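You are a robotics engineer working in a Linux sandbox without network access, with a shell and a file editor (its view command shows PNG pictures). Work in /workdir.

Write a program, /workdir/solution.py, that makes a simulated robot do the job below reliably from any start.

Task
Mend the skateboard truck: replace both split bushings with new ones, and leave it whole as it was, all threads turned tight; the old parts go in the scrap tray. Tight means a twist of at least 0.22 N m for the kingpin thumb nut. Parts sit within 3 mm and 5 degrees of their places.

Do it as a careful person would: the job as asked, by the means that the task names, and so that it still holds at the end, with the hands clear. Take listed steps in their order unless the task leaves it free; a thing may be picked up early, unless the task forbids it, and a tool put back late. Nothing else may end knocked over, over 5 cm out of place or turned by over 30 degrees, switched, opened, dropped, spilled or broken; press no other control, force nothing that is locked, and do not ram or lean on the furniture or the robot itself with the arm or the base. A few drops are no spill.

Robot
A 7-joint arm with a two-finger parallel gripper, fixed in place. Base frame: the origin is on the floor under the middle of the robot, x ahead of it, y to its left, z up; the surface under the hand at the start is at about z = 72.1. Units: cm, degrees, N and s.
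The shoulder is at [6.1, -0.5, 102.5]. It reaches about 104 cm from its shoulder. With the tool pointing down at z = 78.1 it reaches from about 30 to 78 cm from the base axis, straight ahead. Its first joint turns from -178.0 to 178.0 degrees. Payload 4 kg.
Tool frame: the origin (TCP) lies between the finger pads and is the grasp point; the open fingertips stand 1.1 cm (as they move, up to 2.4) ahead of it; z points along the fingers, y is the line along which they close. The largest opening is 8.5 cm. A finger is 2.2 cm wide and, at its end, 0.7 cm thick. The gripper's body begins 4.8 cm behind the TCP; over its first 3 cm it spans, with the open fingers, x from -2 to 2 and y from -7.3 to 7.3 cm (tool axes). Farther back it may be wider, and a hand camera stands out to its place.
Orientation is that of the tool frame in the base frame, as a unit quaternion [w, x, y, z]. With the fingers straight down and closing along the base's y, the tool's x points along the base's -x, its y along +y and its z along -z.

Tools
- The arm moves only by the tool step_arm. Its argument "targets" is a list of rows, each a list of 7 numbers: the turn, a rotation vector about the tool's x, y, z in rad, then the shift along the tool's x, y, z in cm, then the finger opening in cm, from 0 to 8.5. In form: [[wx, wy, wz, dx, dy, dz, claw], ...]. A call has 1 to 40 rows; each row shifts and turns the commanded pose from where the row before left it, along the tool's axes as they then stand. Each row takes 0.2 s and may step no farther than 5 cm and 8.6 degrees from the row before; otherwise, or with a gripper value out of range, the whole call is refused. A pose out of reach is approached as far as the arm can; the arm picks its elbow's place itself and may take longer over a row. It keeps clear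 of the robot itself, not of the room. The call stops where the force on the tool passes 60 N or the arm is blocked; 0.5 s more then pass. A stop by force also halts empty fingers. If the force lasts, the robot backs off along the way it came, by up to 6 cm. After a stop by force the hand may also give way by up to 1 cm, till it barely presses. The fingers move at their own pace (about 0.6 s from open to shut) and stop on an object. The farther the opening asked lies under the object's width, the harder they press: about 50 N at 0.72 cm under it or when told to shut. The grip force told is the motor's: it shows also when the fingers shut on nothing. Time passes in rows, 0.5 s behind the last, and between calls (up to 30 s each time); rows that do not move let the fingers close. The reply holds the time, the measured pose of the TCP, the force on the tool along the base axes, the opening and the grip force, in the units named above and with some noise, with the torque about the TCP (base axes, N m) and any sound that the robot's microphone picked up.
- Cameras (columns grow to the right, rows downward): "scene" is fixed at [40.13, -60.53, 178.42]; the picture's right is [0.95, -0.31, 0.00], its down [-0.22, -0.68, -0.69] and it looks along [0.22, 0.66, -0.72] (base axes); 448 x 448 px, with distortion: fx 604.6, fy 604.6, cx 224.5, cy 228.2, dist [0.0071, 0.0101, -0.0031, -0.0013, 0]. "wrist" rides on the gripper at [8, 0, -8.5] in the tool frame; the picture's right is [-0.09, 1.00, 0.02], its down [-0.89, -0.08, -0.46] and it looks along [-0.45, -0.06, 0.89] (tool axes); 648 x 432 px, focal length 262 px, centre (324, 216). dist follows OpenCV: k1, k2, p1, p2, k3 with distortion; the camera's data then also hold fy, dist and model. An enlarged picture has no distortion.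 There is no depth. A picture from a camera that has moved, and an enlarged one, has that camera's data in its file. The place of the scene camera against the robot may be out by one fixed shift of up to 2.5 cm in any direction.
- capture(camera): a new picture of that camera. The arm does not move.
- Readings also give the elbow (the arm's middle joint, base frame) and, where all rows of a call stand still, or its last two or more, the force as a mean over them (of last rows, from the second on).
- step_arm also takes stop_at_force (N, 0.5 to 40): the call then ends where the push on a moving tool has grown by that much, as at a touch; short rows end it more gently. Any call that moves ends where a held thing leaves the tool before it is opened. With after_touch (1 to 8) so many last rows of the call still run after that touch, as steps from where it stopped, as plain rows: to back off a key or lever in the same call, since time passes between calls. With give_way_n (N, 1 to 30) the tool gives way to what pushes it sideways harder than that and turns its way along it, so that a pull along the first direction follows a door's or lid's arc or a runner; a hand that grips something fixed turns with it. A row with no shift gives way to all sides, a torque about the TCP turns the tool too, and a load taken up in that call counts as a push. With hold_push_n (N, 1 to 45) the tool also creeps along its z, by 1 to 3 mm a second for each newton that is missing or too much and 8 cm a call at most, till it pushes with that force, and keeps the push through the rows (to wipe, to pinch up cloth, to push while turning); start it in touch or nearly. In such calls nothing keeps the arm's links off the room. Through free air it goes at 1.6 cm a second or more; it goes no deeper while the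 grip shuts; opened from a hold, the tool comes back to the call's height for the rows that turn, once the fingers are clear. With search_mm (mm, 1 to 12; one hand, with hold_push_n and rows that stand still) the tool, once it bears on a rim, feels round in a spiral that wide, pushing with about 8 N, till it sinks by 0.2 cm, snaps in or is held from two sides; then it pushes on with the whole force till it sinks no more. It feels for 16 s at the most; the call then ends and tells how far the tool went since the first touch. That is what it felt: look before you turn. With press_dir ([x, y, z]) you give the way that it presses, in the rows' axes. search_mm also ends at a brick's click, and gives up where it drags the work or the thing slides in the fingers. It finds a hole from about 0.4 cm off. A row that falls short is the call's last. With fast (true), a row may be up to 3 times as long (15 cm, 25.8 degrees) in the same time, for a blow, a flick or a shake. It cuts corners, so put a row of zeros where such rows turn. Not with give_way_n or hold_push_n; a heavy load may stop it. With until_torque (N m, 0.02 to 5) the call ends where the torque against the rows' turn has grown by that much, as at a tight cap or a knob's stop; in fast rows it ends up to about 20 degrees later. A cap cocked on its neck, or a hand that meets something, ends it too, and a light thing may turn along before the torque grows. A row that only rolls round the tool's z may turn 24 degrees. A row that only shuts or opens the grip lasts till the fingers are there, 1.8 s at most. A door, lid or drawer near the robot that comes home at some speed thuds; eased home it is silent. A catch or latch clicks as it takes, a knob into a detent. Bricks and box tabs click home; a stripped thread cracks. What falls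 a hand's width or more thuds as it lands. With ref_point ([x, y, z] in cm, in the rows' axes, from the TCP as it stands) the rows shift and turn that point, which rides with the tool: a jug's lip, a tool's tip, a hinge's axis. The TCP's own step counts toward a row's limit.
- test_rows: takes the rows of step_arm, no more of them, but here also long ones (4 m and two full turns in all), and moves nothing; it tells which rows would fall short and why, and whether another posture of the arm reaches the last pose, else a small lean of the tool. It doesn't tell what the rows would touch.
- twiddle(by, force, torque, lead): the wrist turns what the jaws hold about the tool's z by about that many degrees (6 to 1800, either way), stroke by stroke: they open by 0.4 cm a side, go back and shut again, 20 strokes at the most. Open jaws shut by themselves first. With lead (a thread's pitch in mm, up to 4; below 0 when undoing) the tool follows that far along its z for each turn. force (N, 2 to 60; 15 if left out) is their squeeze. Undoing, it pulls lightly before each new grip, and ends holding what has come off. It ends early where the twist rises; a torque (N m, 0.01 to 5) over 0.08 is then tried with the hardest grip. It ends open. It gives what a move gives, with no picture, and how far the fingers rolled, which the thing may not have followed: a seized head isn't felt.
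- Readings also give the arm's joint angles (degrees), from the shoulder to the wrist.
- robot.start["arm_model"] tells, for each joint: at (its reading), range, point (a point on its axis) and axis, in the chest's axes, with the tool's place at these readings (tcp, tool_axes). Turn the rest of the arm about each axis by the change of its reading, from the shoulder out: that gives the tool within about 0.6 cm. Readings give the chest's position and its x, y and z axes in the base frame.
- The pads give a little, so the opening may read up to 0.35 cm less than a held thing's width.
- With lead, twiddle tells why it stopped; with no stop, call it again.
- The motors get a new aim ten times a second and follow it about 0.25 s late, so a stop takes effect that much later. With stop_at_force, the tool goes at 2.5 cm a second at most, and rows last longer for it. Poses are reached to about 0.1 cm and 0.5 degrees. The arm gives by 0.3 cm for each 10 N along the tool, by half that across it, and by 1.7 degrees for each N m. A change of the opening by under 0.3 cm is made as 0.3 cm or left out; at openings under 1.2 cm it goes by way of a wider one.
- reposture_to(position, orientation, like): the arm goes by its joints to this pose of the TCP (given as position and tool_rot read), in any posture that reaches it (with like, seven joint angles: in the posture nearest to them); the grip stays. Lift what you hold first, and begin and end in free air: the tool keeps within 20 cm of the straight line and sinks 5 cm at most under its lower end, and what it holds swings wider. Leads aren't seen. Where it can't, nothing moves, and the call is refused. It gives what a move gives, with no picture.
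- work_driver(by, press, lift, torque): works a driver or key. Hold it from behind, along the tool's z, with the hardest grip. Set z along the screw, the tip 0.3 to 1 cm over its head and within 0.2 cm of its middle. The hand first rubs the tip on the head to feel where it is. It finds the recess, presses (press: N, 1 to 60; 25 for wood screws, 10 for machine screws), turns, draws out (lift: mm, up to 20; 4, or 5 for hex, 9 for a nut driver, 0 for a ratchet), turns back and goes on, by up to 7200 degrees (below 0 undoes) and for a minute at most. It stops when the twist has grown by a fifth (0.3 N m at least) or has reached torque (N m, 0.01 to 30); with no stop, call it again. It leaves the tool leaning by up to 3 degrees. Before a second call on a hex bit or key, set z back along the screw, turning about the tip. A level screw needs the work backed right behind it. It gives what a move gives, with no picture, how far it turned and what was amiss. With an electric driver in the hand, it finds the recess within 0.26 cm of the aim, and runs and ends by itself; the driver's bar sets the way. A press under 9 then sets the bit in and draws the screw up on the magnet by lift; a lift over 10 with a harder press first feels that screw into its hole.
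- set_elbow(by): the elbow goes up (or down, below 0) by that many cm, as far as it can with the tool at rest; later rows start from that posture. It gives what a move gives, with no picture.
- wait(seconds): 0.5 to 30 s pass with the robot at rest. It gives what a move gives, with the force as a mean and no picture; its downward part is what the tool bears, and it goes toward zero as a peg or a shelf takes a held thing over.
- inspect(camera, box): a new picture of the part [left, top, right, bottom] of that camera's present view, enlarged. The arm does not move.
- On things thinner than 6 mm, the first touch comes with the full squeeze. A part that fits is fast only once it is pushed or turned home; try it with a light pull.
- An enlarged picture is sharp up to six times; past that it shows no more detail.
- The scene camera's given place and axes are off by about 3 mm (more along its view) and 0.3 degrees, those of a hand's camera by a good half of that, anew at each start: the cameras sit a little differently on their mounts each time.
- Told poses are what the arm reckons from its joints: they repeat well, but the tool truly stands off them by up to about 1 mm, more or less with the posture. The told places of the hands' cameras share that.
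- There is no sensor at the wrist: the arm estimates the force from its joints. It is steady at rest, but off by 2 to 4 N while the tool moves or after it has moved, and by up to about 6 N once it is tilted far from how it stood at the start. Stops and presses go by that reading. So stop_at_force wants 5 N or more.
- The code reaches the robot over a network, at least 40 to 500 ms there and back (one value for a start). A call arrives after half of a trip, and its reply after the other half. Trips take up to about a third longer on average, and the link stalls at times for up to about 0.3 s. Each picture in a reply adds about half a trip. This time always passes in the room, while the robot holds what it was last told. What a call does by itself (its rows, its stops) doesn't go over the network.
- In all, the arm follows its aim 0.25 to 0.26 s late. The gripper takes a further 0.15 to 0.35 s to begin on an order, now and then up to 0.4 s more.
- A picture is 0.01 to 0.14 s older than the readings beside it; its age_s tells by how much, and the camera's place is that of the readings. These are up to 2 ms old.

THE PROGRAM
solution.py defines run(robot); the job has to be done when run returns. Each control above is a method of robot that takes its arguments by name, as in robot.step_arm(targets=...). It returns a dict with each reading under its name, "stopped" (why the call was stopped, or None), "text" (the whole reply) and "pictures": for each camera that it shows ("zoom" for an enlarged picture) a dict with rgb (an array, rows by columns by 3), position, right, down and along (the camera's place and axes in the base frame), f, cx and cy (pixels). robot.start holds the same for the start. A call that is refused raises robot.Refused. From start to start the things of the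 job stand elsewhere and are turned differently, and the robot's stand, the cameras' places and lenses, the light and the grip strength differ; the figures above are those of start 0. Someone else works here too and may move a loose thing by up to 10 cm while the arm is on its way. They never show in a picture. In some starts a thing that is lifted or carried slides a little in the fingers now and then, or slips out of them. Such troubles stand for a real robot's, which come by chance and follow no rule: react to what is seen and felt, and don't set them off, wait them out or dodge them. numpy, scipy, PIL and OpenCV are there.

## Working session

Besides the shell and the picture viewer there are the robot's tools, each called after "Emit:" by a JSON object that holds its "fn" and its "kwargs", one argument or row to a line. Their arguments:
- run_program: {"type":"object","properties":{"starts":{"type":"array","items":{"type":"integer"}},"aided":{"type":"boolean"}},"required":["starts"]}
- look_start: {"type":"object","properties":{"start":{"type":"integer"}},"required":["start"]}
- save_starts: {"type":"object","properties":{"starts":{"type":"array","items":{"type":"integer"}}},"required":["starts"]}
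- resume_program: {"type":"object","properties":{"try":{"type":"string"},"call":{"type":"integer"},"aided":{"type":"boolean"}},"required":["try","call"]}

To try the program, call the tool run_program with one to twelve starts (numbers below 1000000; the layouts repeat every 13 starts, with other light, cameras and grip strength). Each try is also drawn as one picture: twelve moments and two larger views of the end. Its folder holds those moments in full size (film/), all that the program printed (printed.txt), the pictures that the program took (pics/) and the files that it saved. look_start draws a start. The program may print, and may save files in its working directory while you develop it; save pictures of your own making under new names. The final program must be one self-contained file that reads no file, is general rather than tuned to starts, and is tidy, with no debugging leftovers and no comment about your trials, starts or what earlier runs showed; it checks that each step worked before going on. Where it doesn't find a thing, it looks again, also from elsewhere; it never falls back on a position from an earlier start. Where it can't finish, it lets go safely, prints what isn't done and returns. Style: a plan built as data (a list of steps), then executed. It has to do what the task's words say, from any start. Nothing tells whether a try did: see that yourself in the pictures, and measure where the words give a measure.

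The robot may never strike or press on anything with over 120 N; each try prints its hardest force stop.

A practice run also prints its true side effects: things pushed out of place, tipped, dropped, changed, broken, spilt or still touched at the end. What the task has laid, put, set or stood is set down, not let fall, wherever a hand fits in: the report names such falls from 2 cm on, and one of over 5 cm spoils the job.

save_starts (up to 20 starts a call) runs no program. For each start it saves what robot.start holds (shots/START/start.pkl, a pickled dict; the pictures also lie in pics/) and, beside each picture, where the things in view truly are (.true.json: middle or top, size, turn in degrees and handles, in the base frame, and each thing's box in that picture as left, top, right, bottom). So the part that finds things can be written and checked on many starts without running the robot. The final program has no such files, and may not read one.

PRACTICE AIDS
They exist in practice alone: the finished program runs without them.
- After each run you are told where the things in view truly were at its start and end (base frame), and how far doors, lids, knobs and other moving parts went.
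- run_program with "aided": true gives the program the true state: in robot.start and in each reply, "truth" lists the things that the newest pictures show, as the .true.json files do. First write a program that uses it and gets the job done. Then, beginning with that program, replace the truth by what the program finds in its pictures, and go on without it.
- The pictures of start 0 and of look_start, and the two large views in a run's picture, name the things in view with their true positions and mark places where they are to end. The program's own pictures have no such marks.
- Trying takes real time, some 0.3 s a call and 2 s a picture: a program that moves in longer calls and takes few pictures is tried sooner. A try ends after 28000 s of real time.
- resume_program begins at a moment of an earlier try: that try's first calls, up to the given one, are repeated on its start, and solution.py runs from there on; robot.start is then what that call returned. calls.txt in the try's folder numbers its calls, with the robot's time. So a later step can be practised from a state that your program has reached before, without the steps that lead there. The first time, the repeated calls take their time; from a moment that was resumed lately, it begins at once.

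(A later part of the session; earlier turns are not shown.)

View /tmp/a.png

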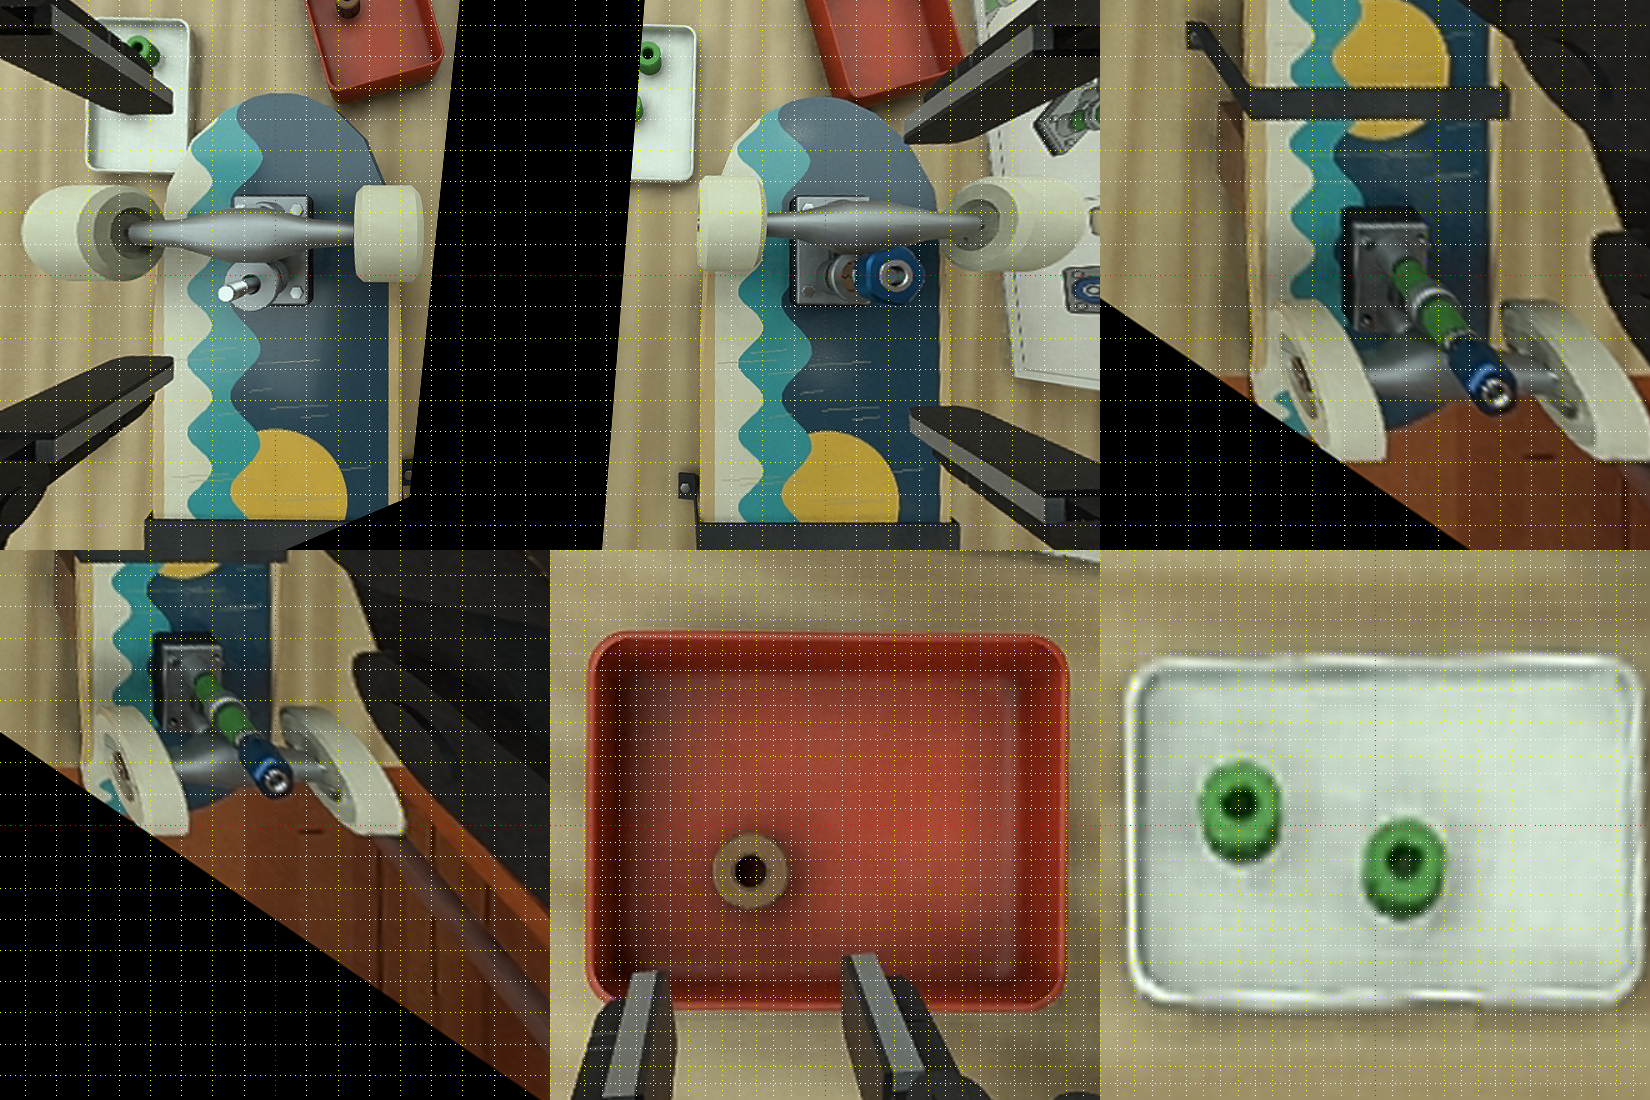

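```bash
cd /workdir && ls -la . src dev data runs | head -120 && cat src/a_head.py src/b_shapes.py src/d_vision.py
```

```text
.:
total 44
drwxr-xr-x  9 agent agent 4096 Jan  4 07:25 .
drwxr-xr-x 22 root  root  4096 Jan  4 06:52 ..
drwxr-xr-x  7 agent agent 4096 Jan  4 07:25 data
drwxr-xr-x  2 agent agent 4096 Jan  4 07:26 dev
drwxr-xr-x  2 agent agent 4096 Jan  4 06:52 pics
drwxr-xr-x 13 agent agent 4096 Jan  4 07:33 runs
drwxr-xr-x 22 agent agent 4096 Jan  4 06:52 shots
-rw-r--r--  1 agent agent 5665 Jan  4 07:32 solution.py
drwxr-xr-x  2 agent agent 4096 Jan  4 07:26 src
drwxr-xr-x  3 agent agent 4096 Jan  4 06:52 start0

data:
total 28
drwxr-xr-x 7 agent agent 4096 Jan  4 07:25 .
drwxr-xr-x 9 agent agent 4096 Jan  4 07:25 ..
drwxr-xr-x 2 agent agent 4096 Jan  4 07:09 005
drwxr-xr-x 2 agent agent 4096 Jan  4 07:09 008
drwxr-xr-x 2 agent agent 4096 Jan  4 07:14 009
drwxr-xr-x 2 agent agent 4096 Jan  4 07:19 010
drwxr-xr-x 2 agent agent 4096 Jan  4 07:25 011

dev:
total 40
drwxr-xr-x 2 agent agent 4096 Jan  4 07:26 .
drwxr-xr-x 9 agent agent 4096 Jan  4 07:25 ..
-rw-r--r-- 1 agent agent 4919 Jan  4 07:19 base.py
-rw-r--r-- 1 agent agent 1506 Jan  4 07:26 fit_h.py
-rw-r--r-- 1 agent agent 2259 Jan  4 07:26 fit_n.py
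-rw-r--r-- 1 agent agent 2886 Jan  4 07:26 lib.py
-rw-r--r-- 1 agent agent  610 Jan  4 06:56 mont.py
-rw-r--r-- 1 agent agent 1786 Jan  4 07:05 ortho.py
-rw-r--r-- 1 agent agent 1211 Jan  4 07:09 vis.py

runs:
total 52
drwxr-xr-x 13 agent agent 4096 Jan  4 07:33 .
drwxr-xr-x  9 agent agent 4096 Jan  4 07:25 ..
drwxr-xr-x  4 agent agent 4096 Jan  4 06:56 003_start0
drwxr-xr-x  4 agent agent 4096 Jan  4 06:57 004_start0
drwxr-xr-x  4 agent agent 4096 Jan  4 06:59 005_start0
drwxr-xr-x  4 agent agent 4096 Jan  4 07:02 006_start0
drwxr-xr-x  4 agent agent 4096 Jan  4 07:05 007_start0
drwxr-xr-x  4 agent agent 4096 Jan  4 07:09 008_start0
drwxr-xr-x  4 agent agent 4096 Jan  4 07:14 009_start0
drwxr-xr-x  4 agent agent 4096 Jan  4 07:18 010_start0
drwxr-xr-x  4 agent agent 4096 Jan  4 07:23 011_start0
drwxr-xr-x  4 agent agent 4096 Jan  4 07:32 012_start0
drwxr-xr-x  4 agent agent 4096 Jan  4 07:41 013_start0

src:
total 24
drwxr-xr-x 2 agent agent 4096 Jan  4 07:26 .
drwxr-xr-x 9 agent agent 4096 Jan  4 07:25 ..
-rw-r--r-- 1 agent agent 2165 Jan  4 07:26 a_head.py
-rw-r--r-- 1 agent agent 3962 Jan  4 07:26 b_shapes.py
-rw-r--r-- 1 agent agent 4369 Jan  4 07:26 d_vision.py
"""Replace both split bushings of a skateboard truck.

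The parts are found in the wrist camera's pictures by fitting their outlines, also while they are held.
Lengths are in cm, angles in degrees and forces in N; places are in the base frame unless said otherwise.
"""
import itertools

import cv2
import numpy as np
from scipy.spatial import ConvexHull
from scipy.spatial.transform import Rotation

# ---------------------------------------------------------------- geometry

EX, EY, UP = np.eye(3)


def turn(axis, angle):
    return Rotation.from_rotvec(np.radians(angle) * np.asarray(axis, float)).as_matrix()


def rotvec(R):
    return Rotation.from_matrix(R).as_rotvec()


def unit(v):
    return v / np.maximum(np.linalg.norm(v, axis=-1, keepdims=True), 1e-9)


def level(v):
    return v * [1, 1, 0]


def way(heading):
    return turn(UP, heading)[:, 0]


def heading_of(v):
    return np.degrees(np.arctan2(v[1], v[0]))


def wrap(angle):
    return (angle + 180) % 360 - 180


def angle_between(a, b):
    return np.degrees(np.arctan2(np.linalg.norm(np.cross(a, b)), a @ b))


def swing(a, b, share=1.0):
    """The shortest turn from direction a to direction b, or a share of it."""
    return turn(unit(np.cross(a, b)), share * angle_between(a, b))


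def pointing_down(heading):
    """The tool straight down, its camera looking toward the heading."""
    return turn(UP, heading) @ np.diag([-1.0, 1.0, -1.0])


class Pose:
    def __init__(self, p=(0, 0, 0), R=np.eye(3)):
        self.p, self.R = np.array(p, float), np.array(R, float)

    def __matmul__(self, other):
        return Pose(self.at(other.p), self.R @ other.R)

    def __add__(self, shift):
        return Pose(self.p + shift, self.R)

    def at(self, local):
        return np.asarray(local, float) @ self.R.T + self.p

    def local(self, points):
        return (points - self.p) @ self.R

    def inverse(self):
        return Pose(-self.p @ self.R, self.R.T)

    def turned(self, R):
        return Pose(self.p, R @ self.R)

    @property
    def z(self):
        return self.R[:, 2]


def corners(xs, ys, zs):
    return np.array(list(itertools.product(xs, ys, zs)), float)


# ---------------------------------------------------------------- shapes


def ring(height, radius, lobes=0.0, depth=None, shift=(0, 0)):
    """A cross-section: a circle, a five-lobed curve or an ellipse."""
    t = np.linspace(0, 2 * np.pi, 60, endpoint=False)
    wave = lobes * np.cos(5 * t)
    return np.stack([shift[0] + (radius + wave) * np.cos(t),
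                     shift[1] + ((depth or radius) + wave) * np.sin(t), np.full_like(t, height)], -1)


def hull_planes(points):
    return np.unique(ConvexHull(points).equations.round(4), axis=0)


def path_inside(planes, points, eye):
    """How far each line from a point to the eye runs inside a convex body."""
    slope = unit(eye - points) @ planes[:, :3].T
    slope[np.abs(slope) < 1e-9] = 1e-9
    crossing = -(points @ planes[:, :3].T + planes[:, 3]) / slope
    return np.where(slope > 0, crossing, 1e9).min(1) - np.where(slope < 0, crossing, 0).max(1).clip(0)


class Solid:
    """A nearly convex body, spanned by rings. If it is sharp, each ring shows as an edge."""

    def __init__(self, rings, place=Pose(), sharp=True):
        self.rings, self.sharp = place.at(np.array(rings)), sharp
        self.tangents = unit(np.roll(self.rings, -1, 1) - np.roll(self.rings, 1, 1))
        self.normals = unit(np.cross(self.tangents[1:] + self.tangents[:-1], np.diff(self.rings, axis=0)))
        self.planes = hull_planes(self.rings[:, ::3].reshape(-1, 3))

    def edges(self, eye):
        """Points and directions of the rims and flanks that face the eye."""
        facing = np.sum(self.normals * (eye - self.rings[1:]), -1)
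        front = np.pad(facing > 0, ((1, 1), (0, 0)))
        rims = (front[1:] | front[:-1]) & self.sharp
        points, tangents = [self.rings[rims]], [self.tangents[rims]]
        for i, j in np.argwhere(facing * np.roll(facing, 1, 1) < 0):
            share = facing[i, j] / (facing[i, j] - facing[i, j - 1])
            a, b = (1 - share) * self.rings[i:i + 2, j] + share * self.rings[i:i + 2, j - 1]
            count = int(np.linalg.norm(b - a) / 0.14)
            points.append(np.linspace(a, b, count + 2)[1:-1])
            tangents.append(np.tile(unit(b - a), (count, 1)))
        return np.vstack(points), np.vstack(tangents)


class Shape:
    def __init__(self, *solids):
        self.solids = solids
        self.points = np.vstack([s.rings[:, ::4].reshape(-1, 3) for s in solids])

    def edges(self, pose, picture, cover=()):
        """The edges that the picture shows, with the hand and the (shape, pose) pairs in cover in the way."""
        eye = pose.local(picture.eye)
        points, tangents = (np.vstack(part) for part in zip(*(s.edges(eye) for s in self.solids)))
        points, tangents = pose.at(points), tangents @ pose.R.T
        bodies = [(s.planes, at) for shape, at in [(self, pose), *cover] for s in shape.solids]
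        seen = picture.shows(points)
        for planes, at in bodies + [(planes, picture.tool) for planes in picture.hand]:
            seen[seen] = path_inside(planes, at.local(points[seen]), at.local(picture.eye)) < 0.2
        return points[seen], tangents[seen]

    def bottom(self, pose):
        return pose.at(self.points)[:, 2].min()


def fingertip(gap):
    """How far the fingertips stand ahead of the TCP."""
    return 2.4 - 5.7 + np.sqrt(5.7 ** 2 - (gap / 2 - 0.63) ** 2)


def finger_pieces(gap):
    """Corner points of the pads, their backs and their links, in the tool frame."""
    tip, inner = fingertip(gap), gap / 2
    pad = corners((-1.1, 1.1), (inner, inner + 0.7), (tip - 3.75, tip))
    back = corners((-0.8, 0.8), (inner + 0.7, inner + 1.4), (tip - 4.5, tip - 0.9))
    link = np.vstack([corners((-1.5, 1.5), (inner + 0.1, inner + 2.2), (tip - 3.9,)),
                      corners((-2, 2), (0.9, 5.0 + 0.27 * gap), (-7.8,)),
                      corners((-2, 2), (3.9 + 0.4 * gap,), (-4.8,))])
    return [piece * [1, side, 1] for side in (1, -1) for piece in (pad, back, link)]


# ---------------------------------------------------------------- pictures


class Picture:
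    """A picture with its camera, and the hand as it stood. The camera's place is corrected by shift."""

    def __init__(self, data, tool, gap, shift=(0, 0, 0)):
        self.rgb = cv2.GaussianBlur(np.asarray(data["rgb"], np.float32), (0, 0), 0.7)
        self.camera = Pose(data["position"], np.column_stack([data[k] for k in ("right", "down", "along")]))
        self.camera += tool.R @ shift
        self.eye, self.f, self.centre = self.camera.p, data["f"], np.array([data["cx"], data["cy"]]) - 0.5
        self.size = np.array(self.rgb.shape[1::-1])
        self.tool, self.hand = tool, [hull_planes(piece) for piece in finger_pieces(gap)]

    def pixels(self, points):
        q = self.camera.local(points)
        return self.centre + self.f * q[..., :2] / np.maximum(q[..., 2:], 0.1)

    def scale(self, point):
        """Pixels to the cm at that point."""
        return self.f / max(self.camera.local(point)[2], 1.0)

    def shows(self, points):
        uv = self.pixels(points)
        return np.all((uv > 3) & (uv < self.size - 4), -1)

    def on_level(self, uv, z):
        """Where the pixels' rays meet the height z."""
        xy = (np.asarray(uv, float) - self.centre) / self.f
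        rays = np.concatenate([xy, np.ones_like(xy[..., :1])], -1) @ self.camera.R.T
        return self.eye + rays * (z - self.eye[2]) / np.minimum(rays[..., 2:], -0.01)

    def sample(self, uv):
        uv = uv.astype(np.float32)
        return cv2.remap(self.rgb, uv[..., 0], uv[..., 1], cv2.INTER_LINEAR, borderMode=cv2.BORDER_REPLICATE)

    def nearest_edges(self, points, tangents, spread):
        """Look across each model edge for a picture edge about spread cm away at most.

        Gives the directions looked in, the distances in pixels and how clear the edges are (0 to 1).
        """
        uv = self.pixels(points)
        along = unit(self.pixels(points + 0.01 * tangents) - uv)
        across = along[:, ::-1] * [1, -1]
        sigma = max(spread * self.scale(points.mean(0)), 0.8)
        steps = np.arange(-int(2.5 * sigma) - 3, int(2.5 * sigma) + 4)
        line = uv[:, None] + steps[:, None] * across[:, None]
        colour = sum(self.sample(line + k * along[:, None]) for k in (-3, -1.5, 0, 1.5, 3)) / 5
        slope = np.linalg.norm(colour[:, 2:] - colour[:, :-2], axis=-1) / (colour[:, 1:-1].mean(-1) + 40)
        before, here, after = slope[:, :-2], slope[:, 1:-1], slope[:, 2:]
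        clear = (here >= before) * (here > after) * here ** 2 / (here ** 2 + 0.07 ** 2)
        offset = steps[2:-2] + (0.5 * (after - before) / np.maximum(2 * here - before - after, 1e-6)).clip(-1, 1)
        clear *= np.exp(-0.5 * (offset / sigma) ** 2)
        best = np.arange(len(uv)), clear.argmax(1)
        return across, offset[best], clear[best]


def refine(shape, pose, pictures, slack, spread=0.2, cover=()):
    """Draw a shape's edges onto the pictures' edges. Gives the pose and how well they agree (0 to 1).

    slack tells how far the pose may be out: three shifts and three turns, in the base axes.
    """
    prior = 1 / np.r_[slack[:3], np.radians(slack[3:])] ** 2
    start, score = pose, 0.0
    for width in np.r_[np.geomspace(spread, 0.025, 9), 0.025, 0.025]:
        normal = np.diag(prior)
        pull = prior * np.r_[start.p - pose.p, rotvec(start.R @ pose.R.T)]
        weights = []
        for picture in pictures:
            points, tangents = shape.edges(pose, picture, cover)
            if len(points) < 20:
                continue
            across, offset, weight = picture.nearest_edges(points, tangents, width)
            q = picture.camera.local(points)
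            slope = np.c_[across, -np.sum(across * q[:, :2], 1) / q[:, 2]] * (picture.f / q[:, 2:])
            slope = slope @ picture.camera.R.T
            J = np.c_[slope, np.cross(points - pose.p, slope)]
            W = weight / (2 + 6 * width * picture.scale(pose.p)) ** 2
            normal += J.T @ (W[:, None] * J)
            pull += J.T @ (W * offset)
            weights.append(weight)
        if not weights:
            return start, 0.0
        step = np.linalg.solve(normal, pull)
        pose = Pose(pose.p + step[:3], Rotation.from_rotvec(step[3:]).as_matrix() @ pose.R)
        score = np.concatenate(weights).mean()
    return pose, score
```

```bash
cd /workdir && cat dev/lib.py dev/base.py dev/fit_h.py dev/fit_n.py dev/mont.py dev/vis.py; cat solution.py | head -80
```

```text
import glob, pickle, json, time, sys
for _f in sorted(glob.glob('/workdir/src/*.py')): exec(compile(open(_f).read(), _f, 'exec'))
np.set_printoptions(precision=3, suppress=True, linewidth=200)
def load(f, shift=(0,0,0)):
    d=pickle.load(open(f,'rb')); q=d['q']
    p=Picture(d['pic'], Pose(d['p'], Rotation.from_quat([q[1],q[2],q[3],q[0]]).as_matrix()), d['gap'], np.array(d.get('shift',shift))); p.truth=d.get('truth'); p.raw=d['pic']['rgb']; p.meta=d; return p
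def draw(pic, items, cover=(), sc=1):
    im=cv2.resize(np.ascontiguousarray(getattr(pic,'raw',pic.rgb)).astype(np.uint8),None,fx=sc,fy=sc,interpolation=cv2.INTER_CUBIC)
    for shape,pose in items:
        P,T=shape.edges(pose,pic,cover)
        for u,v in (pic.pixels(P)+.5)*sc-.5: cv2.circle(im,(int(round(u)),int(round(v))),1,(255,0,255),-1)
    return im
def save(tiles,cols,f='/tmp/a.png',sc=1):
    tiles=[cv2.resize(t,None,fx=sc,fy=sc,interpolation=cv2.INTER_AREA) for t in tiles]
    h=max(t.shape[0] for t in tiles); w=max(t.shape[1] for t in tiles)
    tiles=[np.pad(t,((0,h-t.shape[0]),(0,w-t.shape[1]),(0,0))) for t in tiles]
    tiles=tiles+[tiles[0]*0]*(-len(tiles)%cols)
    cv2.imwrite(f,np.vstack([np.hstack(tiles[k:k+cols]) for k in range(0,len(tiles),cols)])[...,::-1])
def show(pose): return '%s yaw %.1f tilt %s'%(pose.p, heading_of(pose.R[:,0]), np.degrees(pose.z[:2]).round(1))
def fit_dims(make, dims, obs, free, widths=(.1,.08,.06,.05,.04,.03,.03,.02,.02), cover=()):
    """obs: list of [pose, pictures, slack]; Gauss-Newton on the dims and the poses together"""
    for w in widths:
        S=make(**dims); Ss=[make(**dict(dims,**{k:dims[k]+.01})) for k in free]
        n=len(free)+6*len(obs); A=np.eye(n)*1.0; b=np.zeros(n)
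        for oi,(pose,pics,slack) in enumerate(obs):
            k0=len(free)+6*oi; A[k0:k0+6,k0:k0+6]+=np.diag(1/np.r_[slack[:3],np.radians(slack[3:])]**2)
            for pic in pics:
                P,T=S.edges(pose,pic,cover)
                if len(P)<20: continue
                ac,off,wt=pic.nearest_edges(P,T,w); q=pic.camera.local(P)
                sl=(np.c_[ac,-np.sum(ac*q[:,:2],1)/q[:,2]]*(pic.f/q[:,2:]))@pic.camera.R.T
                J=np.zeros((len(P),n)); J[:,k0:k0+6]=np.c_[sl,np.cross(P-pose.p,sl)]
                from scipy.spatial import cKDTree
                for k,S2 in enumerate(Ss):
                    P2=pose.at(np.vstack([s.edges(pose.local(pic.eye))[0] for s in S2.solids])); d,i=cKDTree(P2).query(P)
                    J[:,k]=np.where(d<.03,np.sum((P2[i]-P)*sl,1)/.01,0)
                W=wt/(1+2*w*pic.scale(pose.p))**2; A+=J.T@(W[:,None]*J); b+=J.T@(W*off)
        x=np.linalg.solve(A,b)
        for k,name in enumerate(free): dims[name]=round(float(dims[name]+x[k]),3)
        for oi,o in enumerate(obs):
            s=x[len(free)+6*oi:][:6]; o[0]=Pose(o[0].p+s[:3],Rotation.from_rotvec(s[3:]).as_matrix()@o[0].R)
    return dims
import numpy as np, cv2, pickle
from scipy.spatial.transform import Rotation as Rot
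np.set_printoptions(precision=3, suppress=True, linewidth=200)
def rot_of(q): return Rot.from_quat([q[1], q[2], q[3], q[0]]).as_matrix()
def Rz(a): return Rot.from_euler('z', a, degrees=True).as_matrix()
def hd(yaw): return np.array([np.cos(np.radians(yaw)), np.sin(np.radians(yaw)), 0])
def wrap(a): return (a + 180) % 360 - 180
UP = np.array([0,0,1.])
def down(yaw, lean=0.0, roll=0.0):
    R0 = np.diag([-1.0, 1.0, -1.0])
    return Rz(yaw) @ Rot.from_euler('y', -lean, degrees=True).as_matrix() @ Rot.from_euler('x', roll, degrees=True).as_matrix() @ R0
def az(p): return np.degrees(np.arctan2(p[1], p[0]-6))
def split(R):
    z = R[:,2]; ax = np.cross([0,0,-1.], z); s = np.linalg.norm(ax)
    t = ax / s * np.arctan2(s, -z[2]) if s > 1e-9 else np.zeros(3)
    Y = Rot.from_rotvec(-t).as_matrix() @ R
    return np.degrees(np.arctan2(-Y[1,0], -Y[0,0])), t
class Arm:
    def __init__(s, robot):
        s.robot = robot; s.take(robot.start); s.claw = min(8.5, robot.start['finger_gap']); s.n=0; s.log=[]
        if robot.start['finger_force']>5: s.claw=0
    def take(s, r):
        s.r = r; s.p = np.array(r['position'], float); s.R = rot_of(r['tool_rot']); return r
    def say(s, tag):
        r = s.r
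        extra = [l for l in r['text'].split('\n') if l.split(':')[0] not in ('time','position','tool_rot','ft_force','wrist_torque','finger_gap','finger_force','joint angles','elbow','chest position','chest axes','truth','pictures') and not l.startswith('joints allow')]
        y,t = split(s.R)
        print(tag, 't', r['time'], 'p', s.p, 'y%.1f'%y, np.degrees(t)[:2].round(1), 'F', r['ft_force'], 'gap', r['finger_gap'], r['finger_force'], (r['stopped'] or '')[:60], [e for e in extra if not e.startswith(('mean force','stopped'))] or '')
    def rows(s, p, R, claw, step=4.0, turn=8.0):
        y0, t0 = split(s.R); y1, t1 = split(R)
        w0 = wrap(y0 - az(s.p) - 180); j = s.r['joint angles'][6]; w0 = j + wrap(w0 - j)
        dy = wrap(y1 - az(p) - 180) - w0 + az(p) - az(s.p)
        n = int(max(1, np.ceil(np.linalg.norm(p - s.p) / step), np.ceil((abs(dy) + np.degrees(np.linalg.norm(t1-t0))) / turn)))
        out = []; Rc = s.R
        for i in range(1, n+1):
            Rn = Rot.from_rotvec(t0 + (t1-t0)*i/n).as_matrix() @ down(y0 + dy*i/n)
            out.append([*Rot.from_matrix(Rc.T @ Rn).as_rotvec(), *(Rc.T @ (p - s.p) / n), claw]); Rc = Rn
        return [[float(x) for x in r] for r in out]
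    def go(s, p, R=None, claw=None, step=4.0, show=True, still=0, **kw):
        p = np.array(p, float); R = s.R if R is None else R
        if claw is not None: s.claw = claw
        rows = s.rows(p, R, s.claw, step) + [[0,0,0,0,0,0,s.claw]]*still
        for i in range(0, len(rows), 40):
            r = s.take(s.robot.step_arm(targets=rows[i:i+40], **kw))
            if r['stopped']: break
        if show: s.say('go')
        return r
    def grip(s, claw, n=1):
        s.claw = claw
        r = s.take(s.robot.step_arm(targets=[[0,0,0,0,0,0,claw]]*n)); s.say('grip %.2f'%claw)
        return r
    def call(s, name, **kw):
        r = s.take(getattr(s.robot, name)(**kw)); s.say('%s %s'%(name, {k:v for k,v in kw.items() if k!='targets'})); return r
    def cam(s, cam):
        if not hasattr(s, 'c'+cam):
            st = s.robot.capture(camera=cam)
            setattr(s, 'c'+cam, (st['pictures'][cam], s.p, s.R))
        pic, p, R = getattr(s, 'c'+cam)
        if cam == 'scene': return pic
        M = s.R @ R.T
        return dict(pic, position=s.p + M @ (pic['position']-p), right=M@pic['right'], down=M@pic['down'], along=M@pic['along'])
    def zoom(s, P, half, cam='wrist', name=None):
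        pic = s.cam(cam)
        d = np.array(P) - pic['position']; z = d @ pic['along']
        u = pic['cx'] + pic['f'] * (d @ pic['right']) / z; v = pic['cy'] + pic['f'] * (d @ pic['down']) / z
        h = pic['f'] * half / z
        H,W = pic['rgb'].shape[:2]
        box = [int(max(0,u-h)), int(max(0,v-h)), int(min(W,u+h)), int(min(H,v+h))]
        try: r = s.robot.inspect(camera=cam, box=box)
        except s.robot.Refused as e:
            print('refused', box, e); return None
        s.keep(r, 'zoom', name); return r
    def snap(s, cam='wrist', name=None):
        r = s.robot.capture(camera=cam); s.keep(r, cam, name); return r
    def keep(s, r, key, name):
        s.n += 1
        name = name or 'z%02d'%s.n
        pickle.dump(dict(pic=r['pictures'][key], p=s.r['position'], q=s.r['tool_rot'], gap=s.r['finger_gap'], keys=list(r), text=r['text'], truth=r.get('truth')), open(name+'.pkl','wb'))
        cv2.imwrite(name+'.png', r['pictures'][key]['rgb'][...,::-1])
def find(r, name):
    return [t for t in r.get('truth') or [] if name in t['name']]
def tell(r, *names):
    for n in names:
        for t in find(r, n): print('      ', n, t['centre'], t['yaw'], t['tilt'], t['foot_top_z'])
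from lib import *
def make(rr,rc,rh,ay,az,wi,wo,wr,wc,wf,wh,y0,z0,a0,b0,x1,y1,z1,a1,b1,x2,y2,z2,a2,b2,a3):
    axle=Pose((0,ay,az),np.column_stack([EY,UP,EX]))
    def wheel(c):
        h=(wo-wi)/2
        return Solid([ring(c+z,r) for z,r in [(-h,wh),(-h,wf),(wc-h,wr),(h-wc,wr),(h,wf),(h,wh)]],axle)
    sec=[(0,a0,b0,y0,z0),(x1,a1,b1,y1,z1),(x2,a2,b2,y2,z2),(7,a3,a3,0,0)]
    sec=[(-s[0],*s[1:]) for s in sec[:0:-1]]+sec
    R=[ring(x,a,depth=b,shift=(y,z)) for x,a,b,y,z in sec]
    return Shape(Solid([ring(-.6,rh),ring(-.6,rr-rc),ring(rc-.6,rr),ring(-rc,rr),ring(0,rr-rc),ring(0,rh)]),wheel((wi+wo)/2),wheel(-(wi+wo)/2),
      Solid(R[:2],axle,False),Solid(R[1:-1],axle,False),Solid(R[-2:],axle,False))
dims=dict(rr=1.73,rc=.06,rh=.62,ay=3.2,az=.55,wi=6.8,wo=10.4,wr=2.9,wc=.45,wf=2.45,wh=1.55,y0=-.11,z0=-.41,a0=1.75,b0=1.24,x1=1.5,y1=-.09,z1=-.38,a1=1.64,b1=1.2,x2=4.2,y2=0,z2=-.1,a2=.87,b2=.86,a3=.68)
if __name__=='__main__':
    sh=(.07,.025,0)
    pics=[load(f'/workdir/data/008/h{k}{i}.pkl',sh) for i in range(9) for k in 'wz']
    pose=Pose((73.15,2.9,82.4),turn(UP,-1))
    obs=[[pose,pics[2*i:2*i+2],(.02,.02,.02,.1,.1,.1)] for i in range(9)]
    dims=fit_dims(make,dims,obs,[k for k in dims if k not in('x1','x2','rc')],(.1,.1,.07,.05,.04,.03,.03)); print(dims)
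    S=make(**dims)
    for o in obs: t=time.time(); p,s=refine(S,pose,o[1],(.5,.5,.5,5,5,5)); print(show(o[0]),'|',show(p),s,time.time()-t)
    t0=[draw(pics[i],[(S,obs[i//2][0])]) for i in (0,13,17)]; save(t0,3,"/tmp/b.png")
from lib import *
def nut(rw,hw,zb,ro,lo,c,rt,lt,ri,rh,zi,H=1.93):
    return Shape(Solid([ring(0,.53),ring(0,rw),ring(hw,rw),ring(hw,.9)]),Solid([ring(zb,.9),ring(zb,rt,lt),ring(zb+c,ro,lo),ring(H-zi-c,ro,lo),ring(H-zi,rt,lt),ring(H,ri),ring(H,rh)]))
def bush(r,c,rt,rh,ri,ci):
    return Shape(Solid([ring(ci,ri),ring(0,rh),ring(0,rt),ring(c,r),ring(1.4-c,r),ring(1.4,rt),ring(1.4,rh),ring(1.4-ci,ri)]))
def base(rp,hp,rt,rb,rb0,hb,yc,hc,rc,rci,rc0):
    return Shape(Solid([ring(0,rp),ring(hp-.15,rp)],sharp=False),Solid([ring(hp-.12,rp),ring(hp,rt)]),Solid([ring(-hb,rb0),ring(0,rb)]),Solid([ring(-hb,rc0),ring(hc,rc),ring(hc,rci)],Pose((0,yc,0))))
sh=(.07,.025,0); D='/workdir/data/'
pics=[load(D+f'005/z0{i}.pkl',sh) for i in (1,2,3,5,6,7)]
pose=Pose((73.15,2.9,83.79),turn(UP,-1))
obs=[[pose,[p],(.02,.02,.02,.1,.1,2)] for p in pics]
d=dict(rw=1.25,hw=.15,zb=.4,ro=1.55,lo=.09,c=.13,rt=1.42,lt=.09,ri=.83,rh=.6,zi=.03)
d=fit_dims(nut,d,obs,[k for k in d if k not in('zb','zi')],(.06,.05,.04,.03,.03,.02,.02,.015,.015)); print(d); S=nut(**d); T=[]
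for o in obs: p,s=refine(S,pose,o[1],(.5,.5,.5,.2,.2,5)); print(show(o[0]),'|',show(p),s)
T+=[draw(pics[i],[(S,obs[i][0])]) for i in (0,3,5)]
pics=[load(D+f+'.pkl',sh) for f in ('008/pin_upper','008/upper_gripped','008/upper_lifted','009/g_z','009/l_z','005/z05')]
obs=[[Pose((73.15,2.9,z)),[p],(.03,.03,.03,.1,.1,2)] for p,z in zip(pics,(82.39,82.39,86.33,80.39,80.39,82.39))]
d=dict(r=1.2,c=.1,rt=1.12,rh=.68,ri=.56,ci=.12)
d=fit_dims(bush,d,obs,list(d),(.06,.05,.04,.03,.03,.02,.02,.015,.015)); print(d); S=bush(**d)
for o in obs: p,s=refine(S,o[0],o[1],(.5,.5,.5,.2,.2,5)); print(show(o[0]),'|',show(p),s)
T+=[draw(pics[i],[(S,obs[i][0])]) for i in (0,2,3)]
B=S; Bp=obs[3][0]
pics=[load(D+f+'.pkl',sh) for f in ('009/g_z','009/l_z','008/hz7','008/hz4','008/hz6','008/hz8','008/pin_upper')]
obs=[[Pose((73.16,2.9,80.39),turn(UP,-1.3)),[p],(.01,.01,.01,.1,.1,.1)] for p in pics]
d=dict(rp=.49,hp=4.75,rt=.4,rb=1.3,rb0=1.55,hb=1.3,yc=4.4,hc=0,rc=.9,rci=.67,rc0=1.2)
d=fit_dims(base,d,obs,list(d)); print(d); S=base(**d)
for o in obs: p,s=refine(S,o[0],o[1],(.5,.5,.05,.2,.2,.5),cover=[(B,Bp)]); print(show(o[0]),'|',show(p),s)
T+=[draw(pics[i],[(S,obs[i][0])],[(B,Bp)]) for i in (0,2,4)]
save(T,3,sc=.9)
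import sys
from PIL import Image, ImageDraw
# usage: mont.py out cols scale files...
out, cols, sc = sys.argv[1], int(sys.argv[2]), float(sys.argv[3]); fs = sys.argv[4:]
ims = [Image.open(f).convert('RGB') for f in fs]
ims = [i.resize((int(i.width*sc), int(i.height*sc)), Image.LANCZOS) for i in ims]
w = max(i.width for i in ims); h = max(i.height for i in ims)
W = Image.new('RGB', (w*cols, h*((len(ims)+cols-1)//cols)))
for k, i in enumerate(ims):
    ImageDraw.Draw(i).text((3,3), '/'.join(fs[k].split('/')[-3:]).replace('pics/',''), fill=(255,255,0))
    W.paste(i, (w*(k%cols), h*(k//cols)))
W.save(out)
import numpy as np, cv2, pickle, sys
sys.path.insert(0,'/workdir/dev')
from base import *
def load(f): 
    d=pickle.load(open(f,'rb')); pic=d['pic']; pic['p']=np.array(d['p']); pic['R']=rot_of(d['q']); pic['truth']=d.get('truth'); return pic
def proj(pic,P):
    d=P-pic['position']; z=d@pic['along']
    return np.stack([pic['cx']+pic['f']*(d@pic['right'])/z, pic['cy']+pic['f']*(d@pic['down'])/z],-1)
def ortho(pic,o,e1,e2,half,n=500,grid=0.5):
    V,U=np.mgrid[0:n,0:n]; s=2*half/n
    P=o+((U-n/2)*s)[...,None]*e1+((n/2-V)*s)[...,None]*e2
    uv=proj(pic,P).astype(np.float32); im=cv2.remap(pic['rgb'],uv[...,0],uv[...,1],cv2.INTER_CUBIC)
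    for g in np.arange(-np.floor(half/grid),np.floor(half/grid)+.1):
        k=int(round(n/2+g*grid/s))
        if 0<=k<n: c=(255,0,0) if g==0 else (255,255,0) if g%2==0 else (255,255,255); im[k,::5]=c; im[::5,k]=c
    return im
def save(tiles,cols,f='/tmp/a.png'):
    h=max(t.shape[0] for t in tiles); w=max(t.shape[1] for t in tiles)
    tiles=[np.pad(t,((0,h-t.shape[0]),(0,w-t.shape[1]),(0,0))) for t in tiles]
    tiles=tiles+[tiles[0]*0]*(-len(tiles)%cols)
    cv2.imwrite(f,np.vstack([np.hstack(tiles[k:k+cols]) for k in range(0,len(tiles),cols)])[...,::-1])
import numpy as np, cv2, pickle
from scipy.spatial.transform import Rotation as Rot
np.set_printoptions(precision=3, suppress=True, linewidth=200)
def rot_of(q): return Rot.from_quat([q[1], q[2], q[3], q[0]]).as_matrix()
def Rz(a): return Rot.from_euler('z', a, degrees=True).as_matrix()
def hd(yaw): return np.array([np.cos(np.radians(yaw)), np.sin(np.radians(yaw)), 0])
def wrap(a): return (a + 180) % 360 - 180
UP = np.array([0,0,1.])
def down(yaw, lean=0.0, roll=0.0):
    R0 = np.diag([-1.0, 1.0, -1.0])
    return Rz(yaw) @ Rot.from_euler('y', -lean, degrees=True).as_matrix() @ Rot.from_euler('x', roll, degrees=True).as_matrix() @ R0
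def az(p): return np.degrees(np.arctan2(p[1], p[0]-6))
def split(R):
    z = R[:,2]; ax = np.cross([0,0,-1.], z); s = np.linalg.norm(ax)
    t = ax / s * np.arctan2(s, -z[2]) if s > 1e-9 else np.zeros(3)
    Y = Rot.from_rotvec(-t).as_matrix() @ R
    return np.degrees(np.arctan2(-Y[1,0], -Y[0,0])), t
class Arm:
    def __init__(s, robot):
        s.robot = robot; s.take(robot.start); s.claw = min(8.5, robot.start['finger_gap']); s.n=0; s.log=[]
        if robot.start['finger_force']>5: s.claw=0
    def take(s, r):
        s.r = r; s.p = np.array(r['position'], float); s.R = rot_of(r['tool_rot']); return r
    def say(s, tag):
        r = s.r
        extra = [l for l in r['text'].split('\n') if l.split(':')[0] not in ('time','position','tool_rot','ft_force','wrist_torque','finger_gap','finger_force','joint angles','elbow','chest position','chest axes','truth','pictures') and not l.startswith('joints allow')]
        y,t = split(s.R)
        print(tag, 't', r['time'], 'p', s.p, 'y%.1f'%y, np.degrees(t)[:2].round(1), 'F', r['ft_force'], 'gap', r['finger_gap'], r['finger_force'], (r['stopped'] or '')[:60], [e for e in extra if not e.startswith(('mean force','stopped'))] or '')
    def rows(s, p, R, claw, step=4.0, turn=8.0):
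        y0, t0 = split(s.R); y1, t1 = split(R)
        w0 = wrap(y0 - az(s.p) - 180); j = s.r['joint angles'][6]; w0 = j + wrap(w0 - j)
        dy = wrap(y1 - az(p) - 180) - w0 + az(p) - az(s.p)
        n = int(max(1, np.ceil(np.linalg.norm(p - s.p) / step), np.ceil((abs(dy) + np.degrees(np.linalg.norm(t1-t0))) / turn)))
        out = []; Rc = s.R
        for i in range(1, n+1):
            Rn = Rot.from_rotvec(t0 + (t1-t0)*i/n).as_matrix() @ down(y0 + dy*i/n)
            out.append([*Rot.from_matrix(Rc.T @ Rn).as_rotvec(), *(Rc.T @ (p - s.p) / n), claw]); Rc = Rn
        return [[float(x) for x in r] for r in out]
    def go(s, p, R=None, claw=None, step=4.0, show=True, still=0, **kw):
        p = np.array(p, float); R = s.R if R is None else R
        if claw is not None: s.claw = claw
        rows = s.rows(p, R, s.claw, step) + [[0,0,0,0,0,0,s.claw]]*still
        for i in range(0, len(rows), 40):
            r = s.take(s.robot.step_arm(targets=rows[i:i+40], **kw))
            if r['stopped']: break
        if show: s.say('go')
        return r
    def grip(s, claw, n=1):
        s.claw = claw
        r = s.take(s.robot.step_arm(targets=[[0,0,0,0,0,0,claw]]*n)); s.say('grip %.2f'%claw)
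        return r
    def call(s, name, **kw):
        r = s.take(getattr(s.robot, name)(**kw)); s.say('%s %s'%(name, {k:v for k,v in kw.items() if k!='targets'})); return r
    def cam(s, cam):
        if not hasattr(s, 'c'+cam):
            st = s.robot.capture(camera=cam)
            setattr(s, 'c'+cam, (st['pictures'][cam], s.p, s.R))
        pic, p, R = getattr(s, 'c'+cam)
        if cam == 'scene': return pic
        M = s.R @ R.T
        return dict(pic, position=s.p + M @ (pic['position']-p), right=M@pic['right'], down=M@pic['down'], along=M@pic['along'])
    def zoom(s, P, half, cam='wrist', name=None):
        pic = s.cam(cam)
        d = np.array(P) - pic['position']; z = d @ pic['along']
        u = pic['cx'] + pic['f'] * (d @ pic['right']) / z; v = pic['cy'] + pic['f'] * (d @ pic['down']) / z
        h = pic['f'] * half / z
        H,W = pic['rgb'].shape[:2]
        box = [int(max(0,u-h)), int(max(0,v-h)), int(min(W,u+h)), int(min(H,v+h))]
        try: r = s.robot.inspect(camera=cam, box=box)
        except s.robot.Refused as e:
            print('refused', box, e); return None
        s.keep(r, 'zoom', name); return r
    def snap(s, cam='wrist', name=None):
        r = s.robot.capture(camera=cam); s.keep(r, cam, name); return r
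    def keep(s, r, key, name):
        s.n += 1
        name = name or 'z%02d'%s.n
        pickle.dump(dict(pic=r['pictures'][key], p=s.r['position'], q=s.r['tool_rot'], gap=s.r['finger_gap'], keys=list(r), text=r['text'], truth=r.get('truth')), open(name+'.pkl','wb'))
        cv2.imwrite(name+'.png', r['pictures'][key]['rgb'][...,::-1])
def find(r, name):
```

View /workdir/start0/pics/000_scene.png

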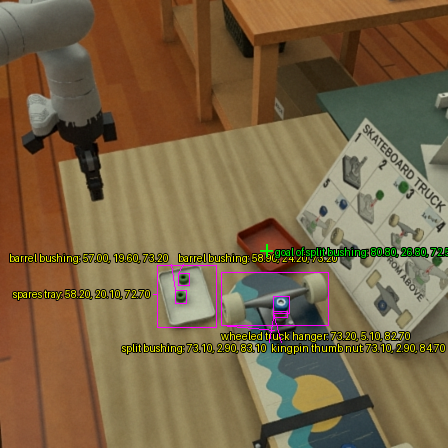

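```bash
cd /workdir && ls shots/0 shots/0/pics && python3 dev/mont.py /tmp/a.png 4 0.9 $(for i in 1 2 3 4 5 6 7 8 9 10 11 12; do echo shots/$i/pics/000_scene.png; done) && python3 dev/mont.py /tmp/b.png 4 0.6 $(for i in 0 1 2 3 4 5 6 7 8 9 10 11 12 13 14 15; do echo shots/$i/pics/000_wrist.png; done); cat shots/0/pics/000_scene.true.json | head -c 2500; ls data/*
```

```text
shots/0:
pics
start.pkl

shots/0/pics:
000_scene.json
000_scene.png
000_scene.true.json
000_wrist.json
000_wrist.png
000_wrist.true.json
{"time_s": 0.0, "things": [{"name": "barrel bushing", "centre": [58.9, 24.2, 73.2], "size": [2.4, 2.3, 1.4], "yaw": 16.0, "tilt": 0, "foot_top_z": [72.5, 73.9], "box": [178, 273, 189, 285]}, {"name": "wheeled truck hanger", "centre": [73.2, 5.1, 82.7], "size": [7.8, 20.8, 6.2], "yaw": -91.0, "tilt": 0, "foot_top_z": [79.6, 85.8], "box": [221, 272, 328, 325]}, {"name": "barrel bushing", "centre": [57.0, 19.6, 73.2], "size": [2.4, 2.3, 1.4], "yaw": -124.0, "tilt": 0, "foot_top_z": [72.5, 73.9], "box": [175, 290, 186, 303]}, {"name": "kingpin thumb nut", "centre": [73.1, 2.9, 84.7], "size": [3.2, 3.2, 1.9], "yaw": -91.0, "tilt": 0, "foot_top_z": [83.8, 85.7], "box": [273, 296, 289, 313]}, {"name": "split bushing", "centre": [73.1, 2.9, 83.1], "size": [2.4, 2.3, 1.4], "yaw": -91.0, "tilt": 0, "foot_top_z": [82.4, 83.8], "box": [273, 311, 287, 317]}, {"name": "scrap tray inside", "top": [80.8, 26.8, 72.5], "size": [12.8, 9.8], "yaw": -75.0}, {"name": "spares tray", "centre": [58.2, 20.1, 72.7], "size": [15.0, 10.0, 1.2], "yaw": -93.0, "tilt": 0, "foot_top_z": [72.1, 73.3], "box": [157, 265, 216, 327]}]}data/005:
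z01.pkl
z02.pkl
z03.pkl
z04.pkl
z05.pkl
z06.pkl
z07.pkl
z08.pkl
z09.pkl
z10.pkl
z11.pkl

data/008:
hw0.pkl
hw1.pkl
hw2.pkl
hw3.pkl
hw4.pkl
hw5.pkl
hw6.pkl
hw7.pkl
hw8.pkl
hz0.pkl
hz1.pkl
hz2.pkl
hz3.pkl
hz4.pkl
hz5.pkl
hz6.pkl
hz7.pkl
hz8.pkl
in_scrap.pkl
nut_over_pin.pkl
nut_table.pkl
over_scrap.pkl
pin_upper.pkl
s_nut.pkl
upper_gripped.pkl
upper_lifted.pkl

data/009:
c_s.pkl
c_w.pkl
g_s.pkl
g_w.pkl
g_z.pkl
l_s.pkl
l_w.pkl
l_z.pkl
r2_w.pkl
r_s.pkl
r_w.pkl
t_w.pkl

data/010:
c_s.pkl
c_w.pkl
g_s.pkl
g_w.pkl
g_z.pkl
l_s.pkl
l_w.pkl
l_z.pkl
n0.pkl
n1.pkl
n2.pkl
r2_w.pkl
r_s.pkl
r_w.pkl
t_w.pkl

data/011:
across_g.pkl
across_z0.pkl
across_z1.pkl
b_z2.pkl
b_z3.pkl
body_g.pkl
body_z0.pkl
body_z1.pkl
c_w.pkl
r2_w.pkl
r_s.pkl
r_w.pkl
ring_g.pkl
ring_z0.pkl
ring_z1.pkl
t_s.pkl
t_w.pkl
```

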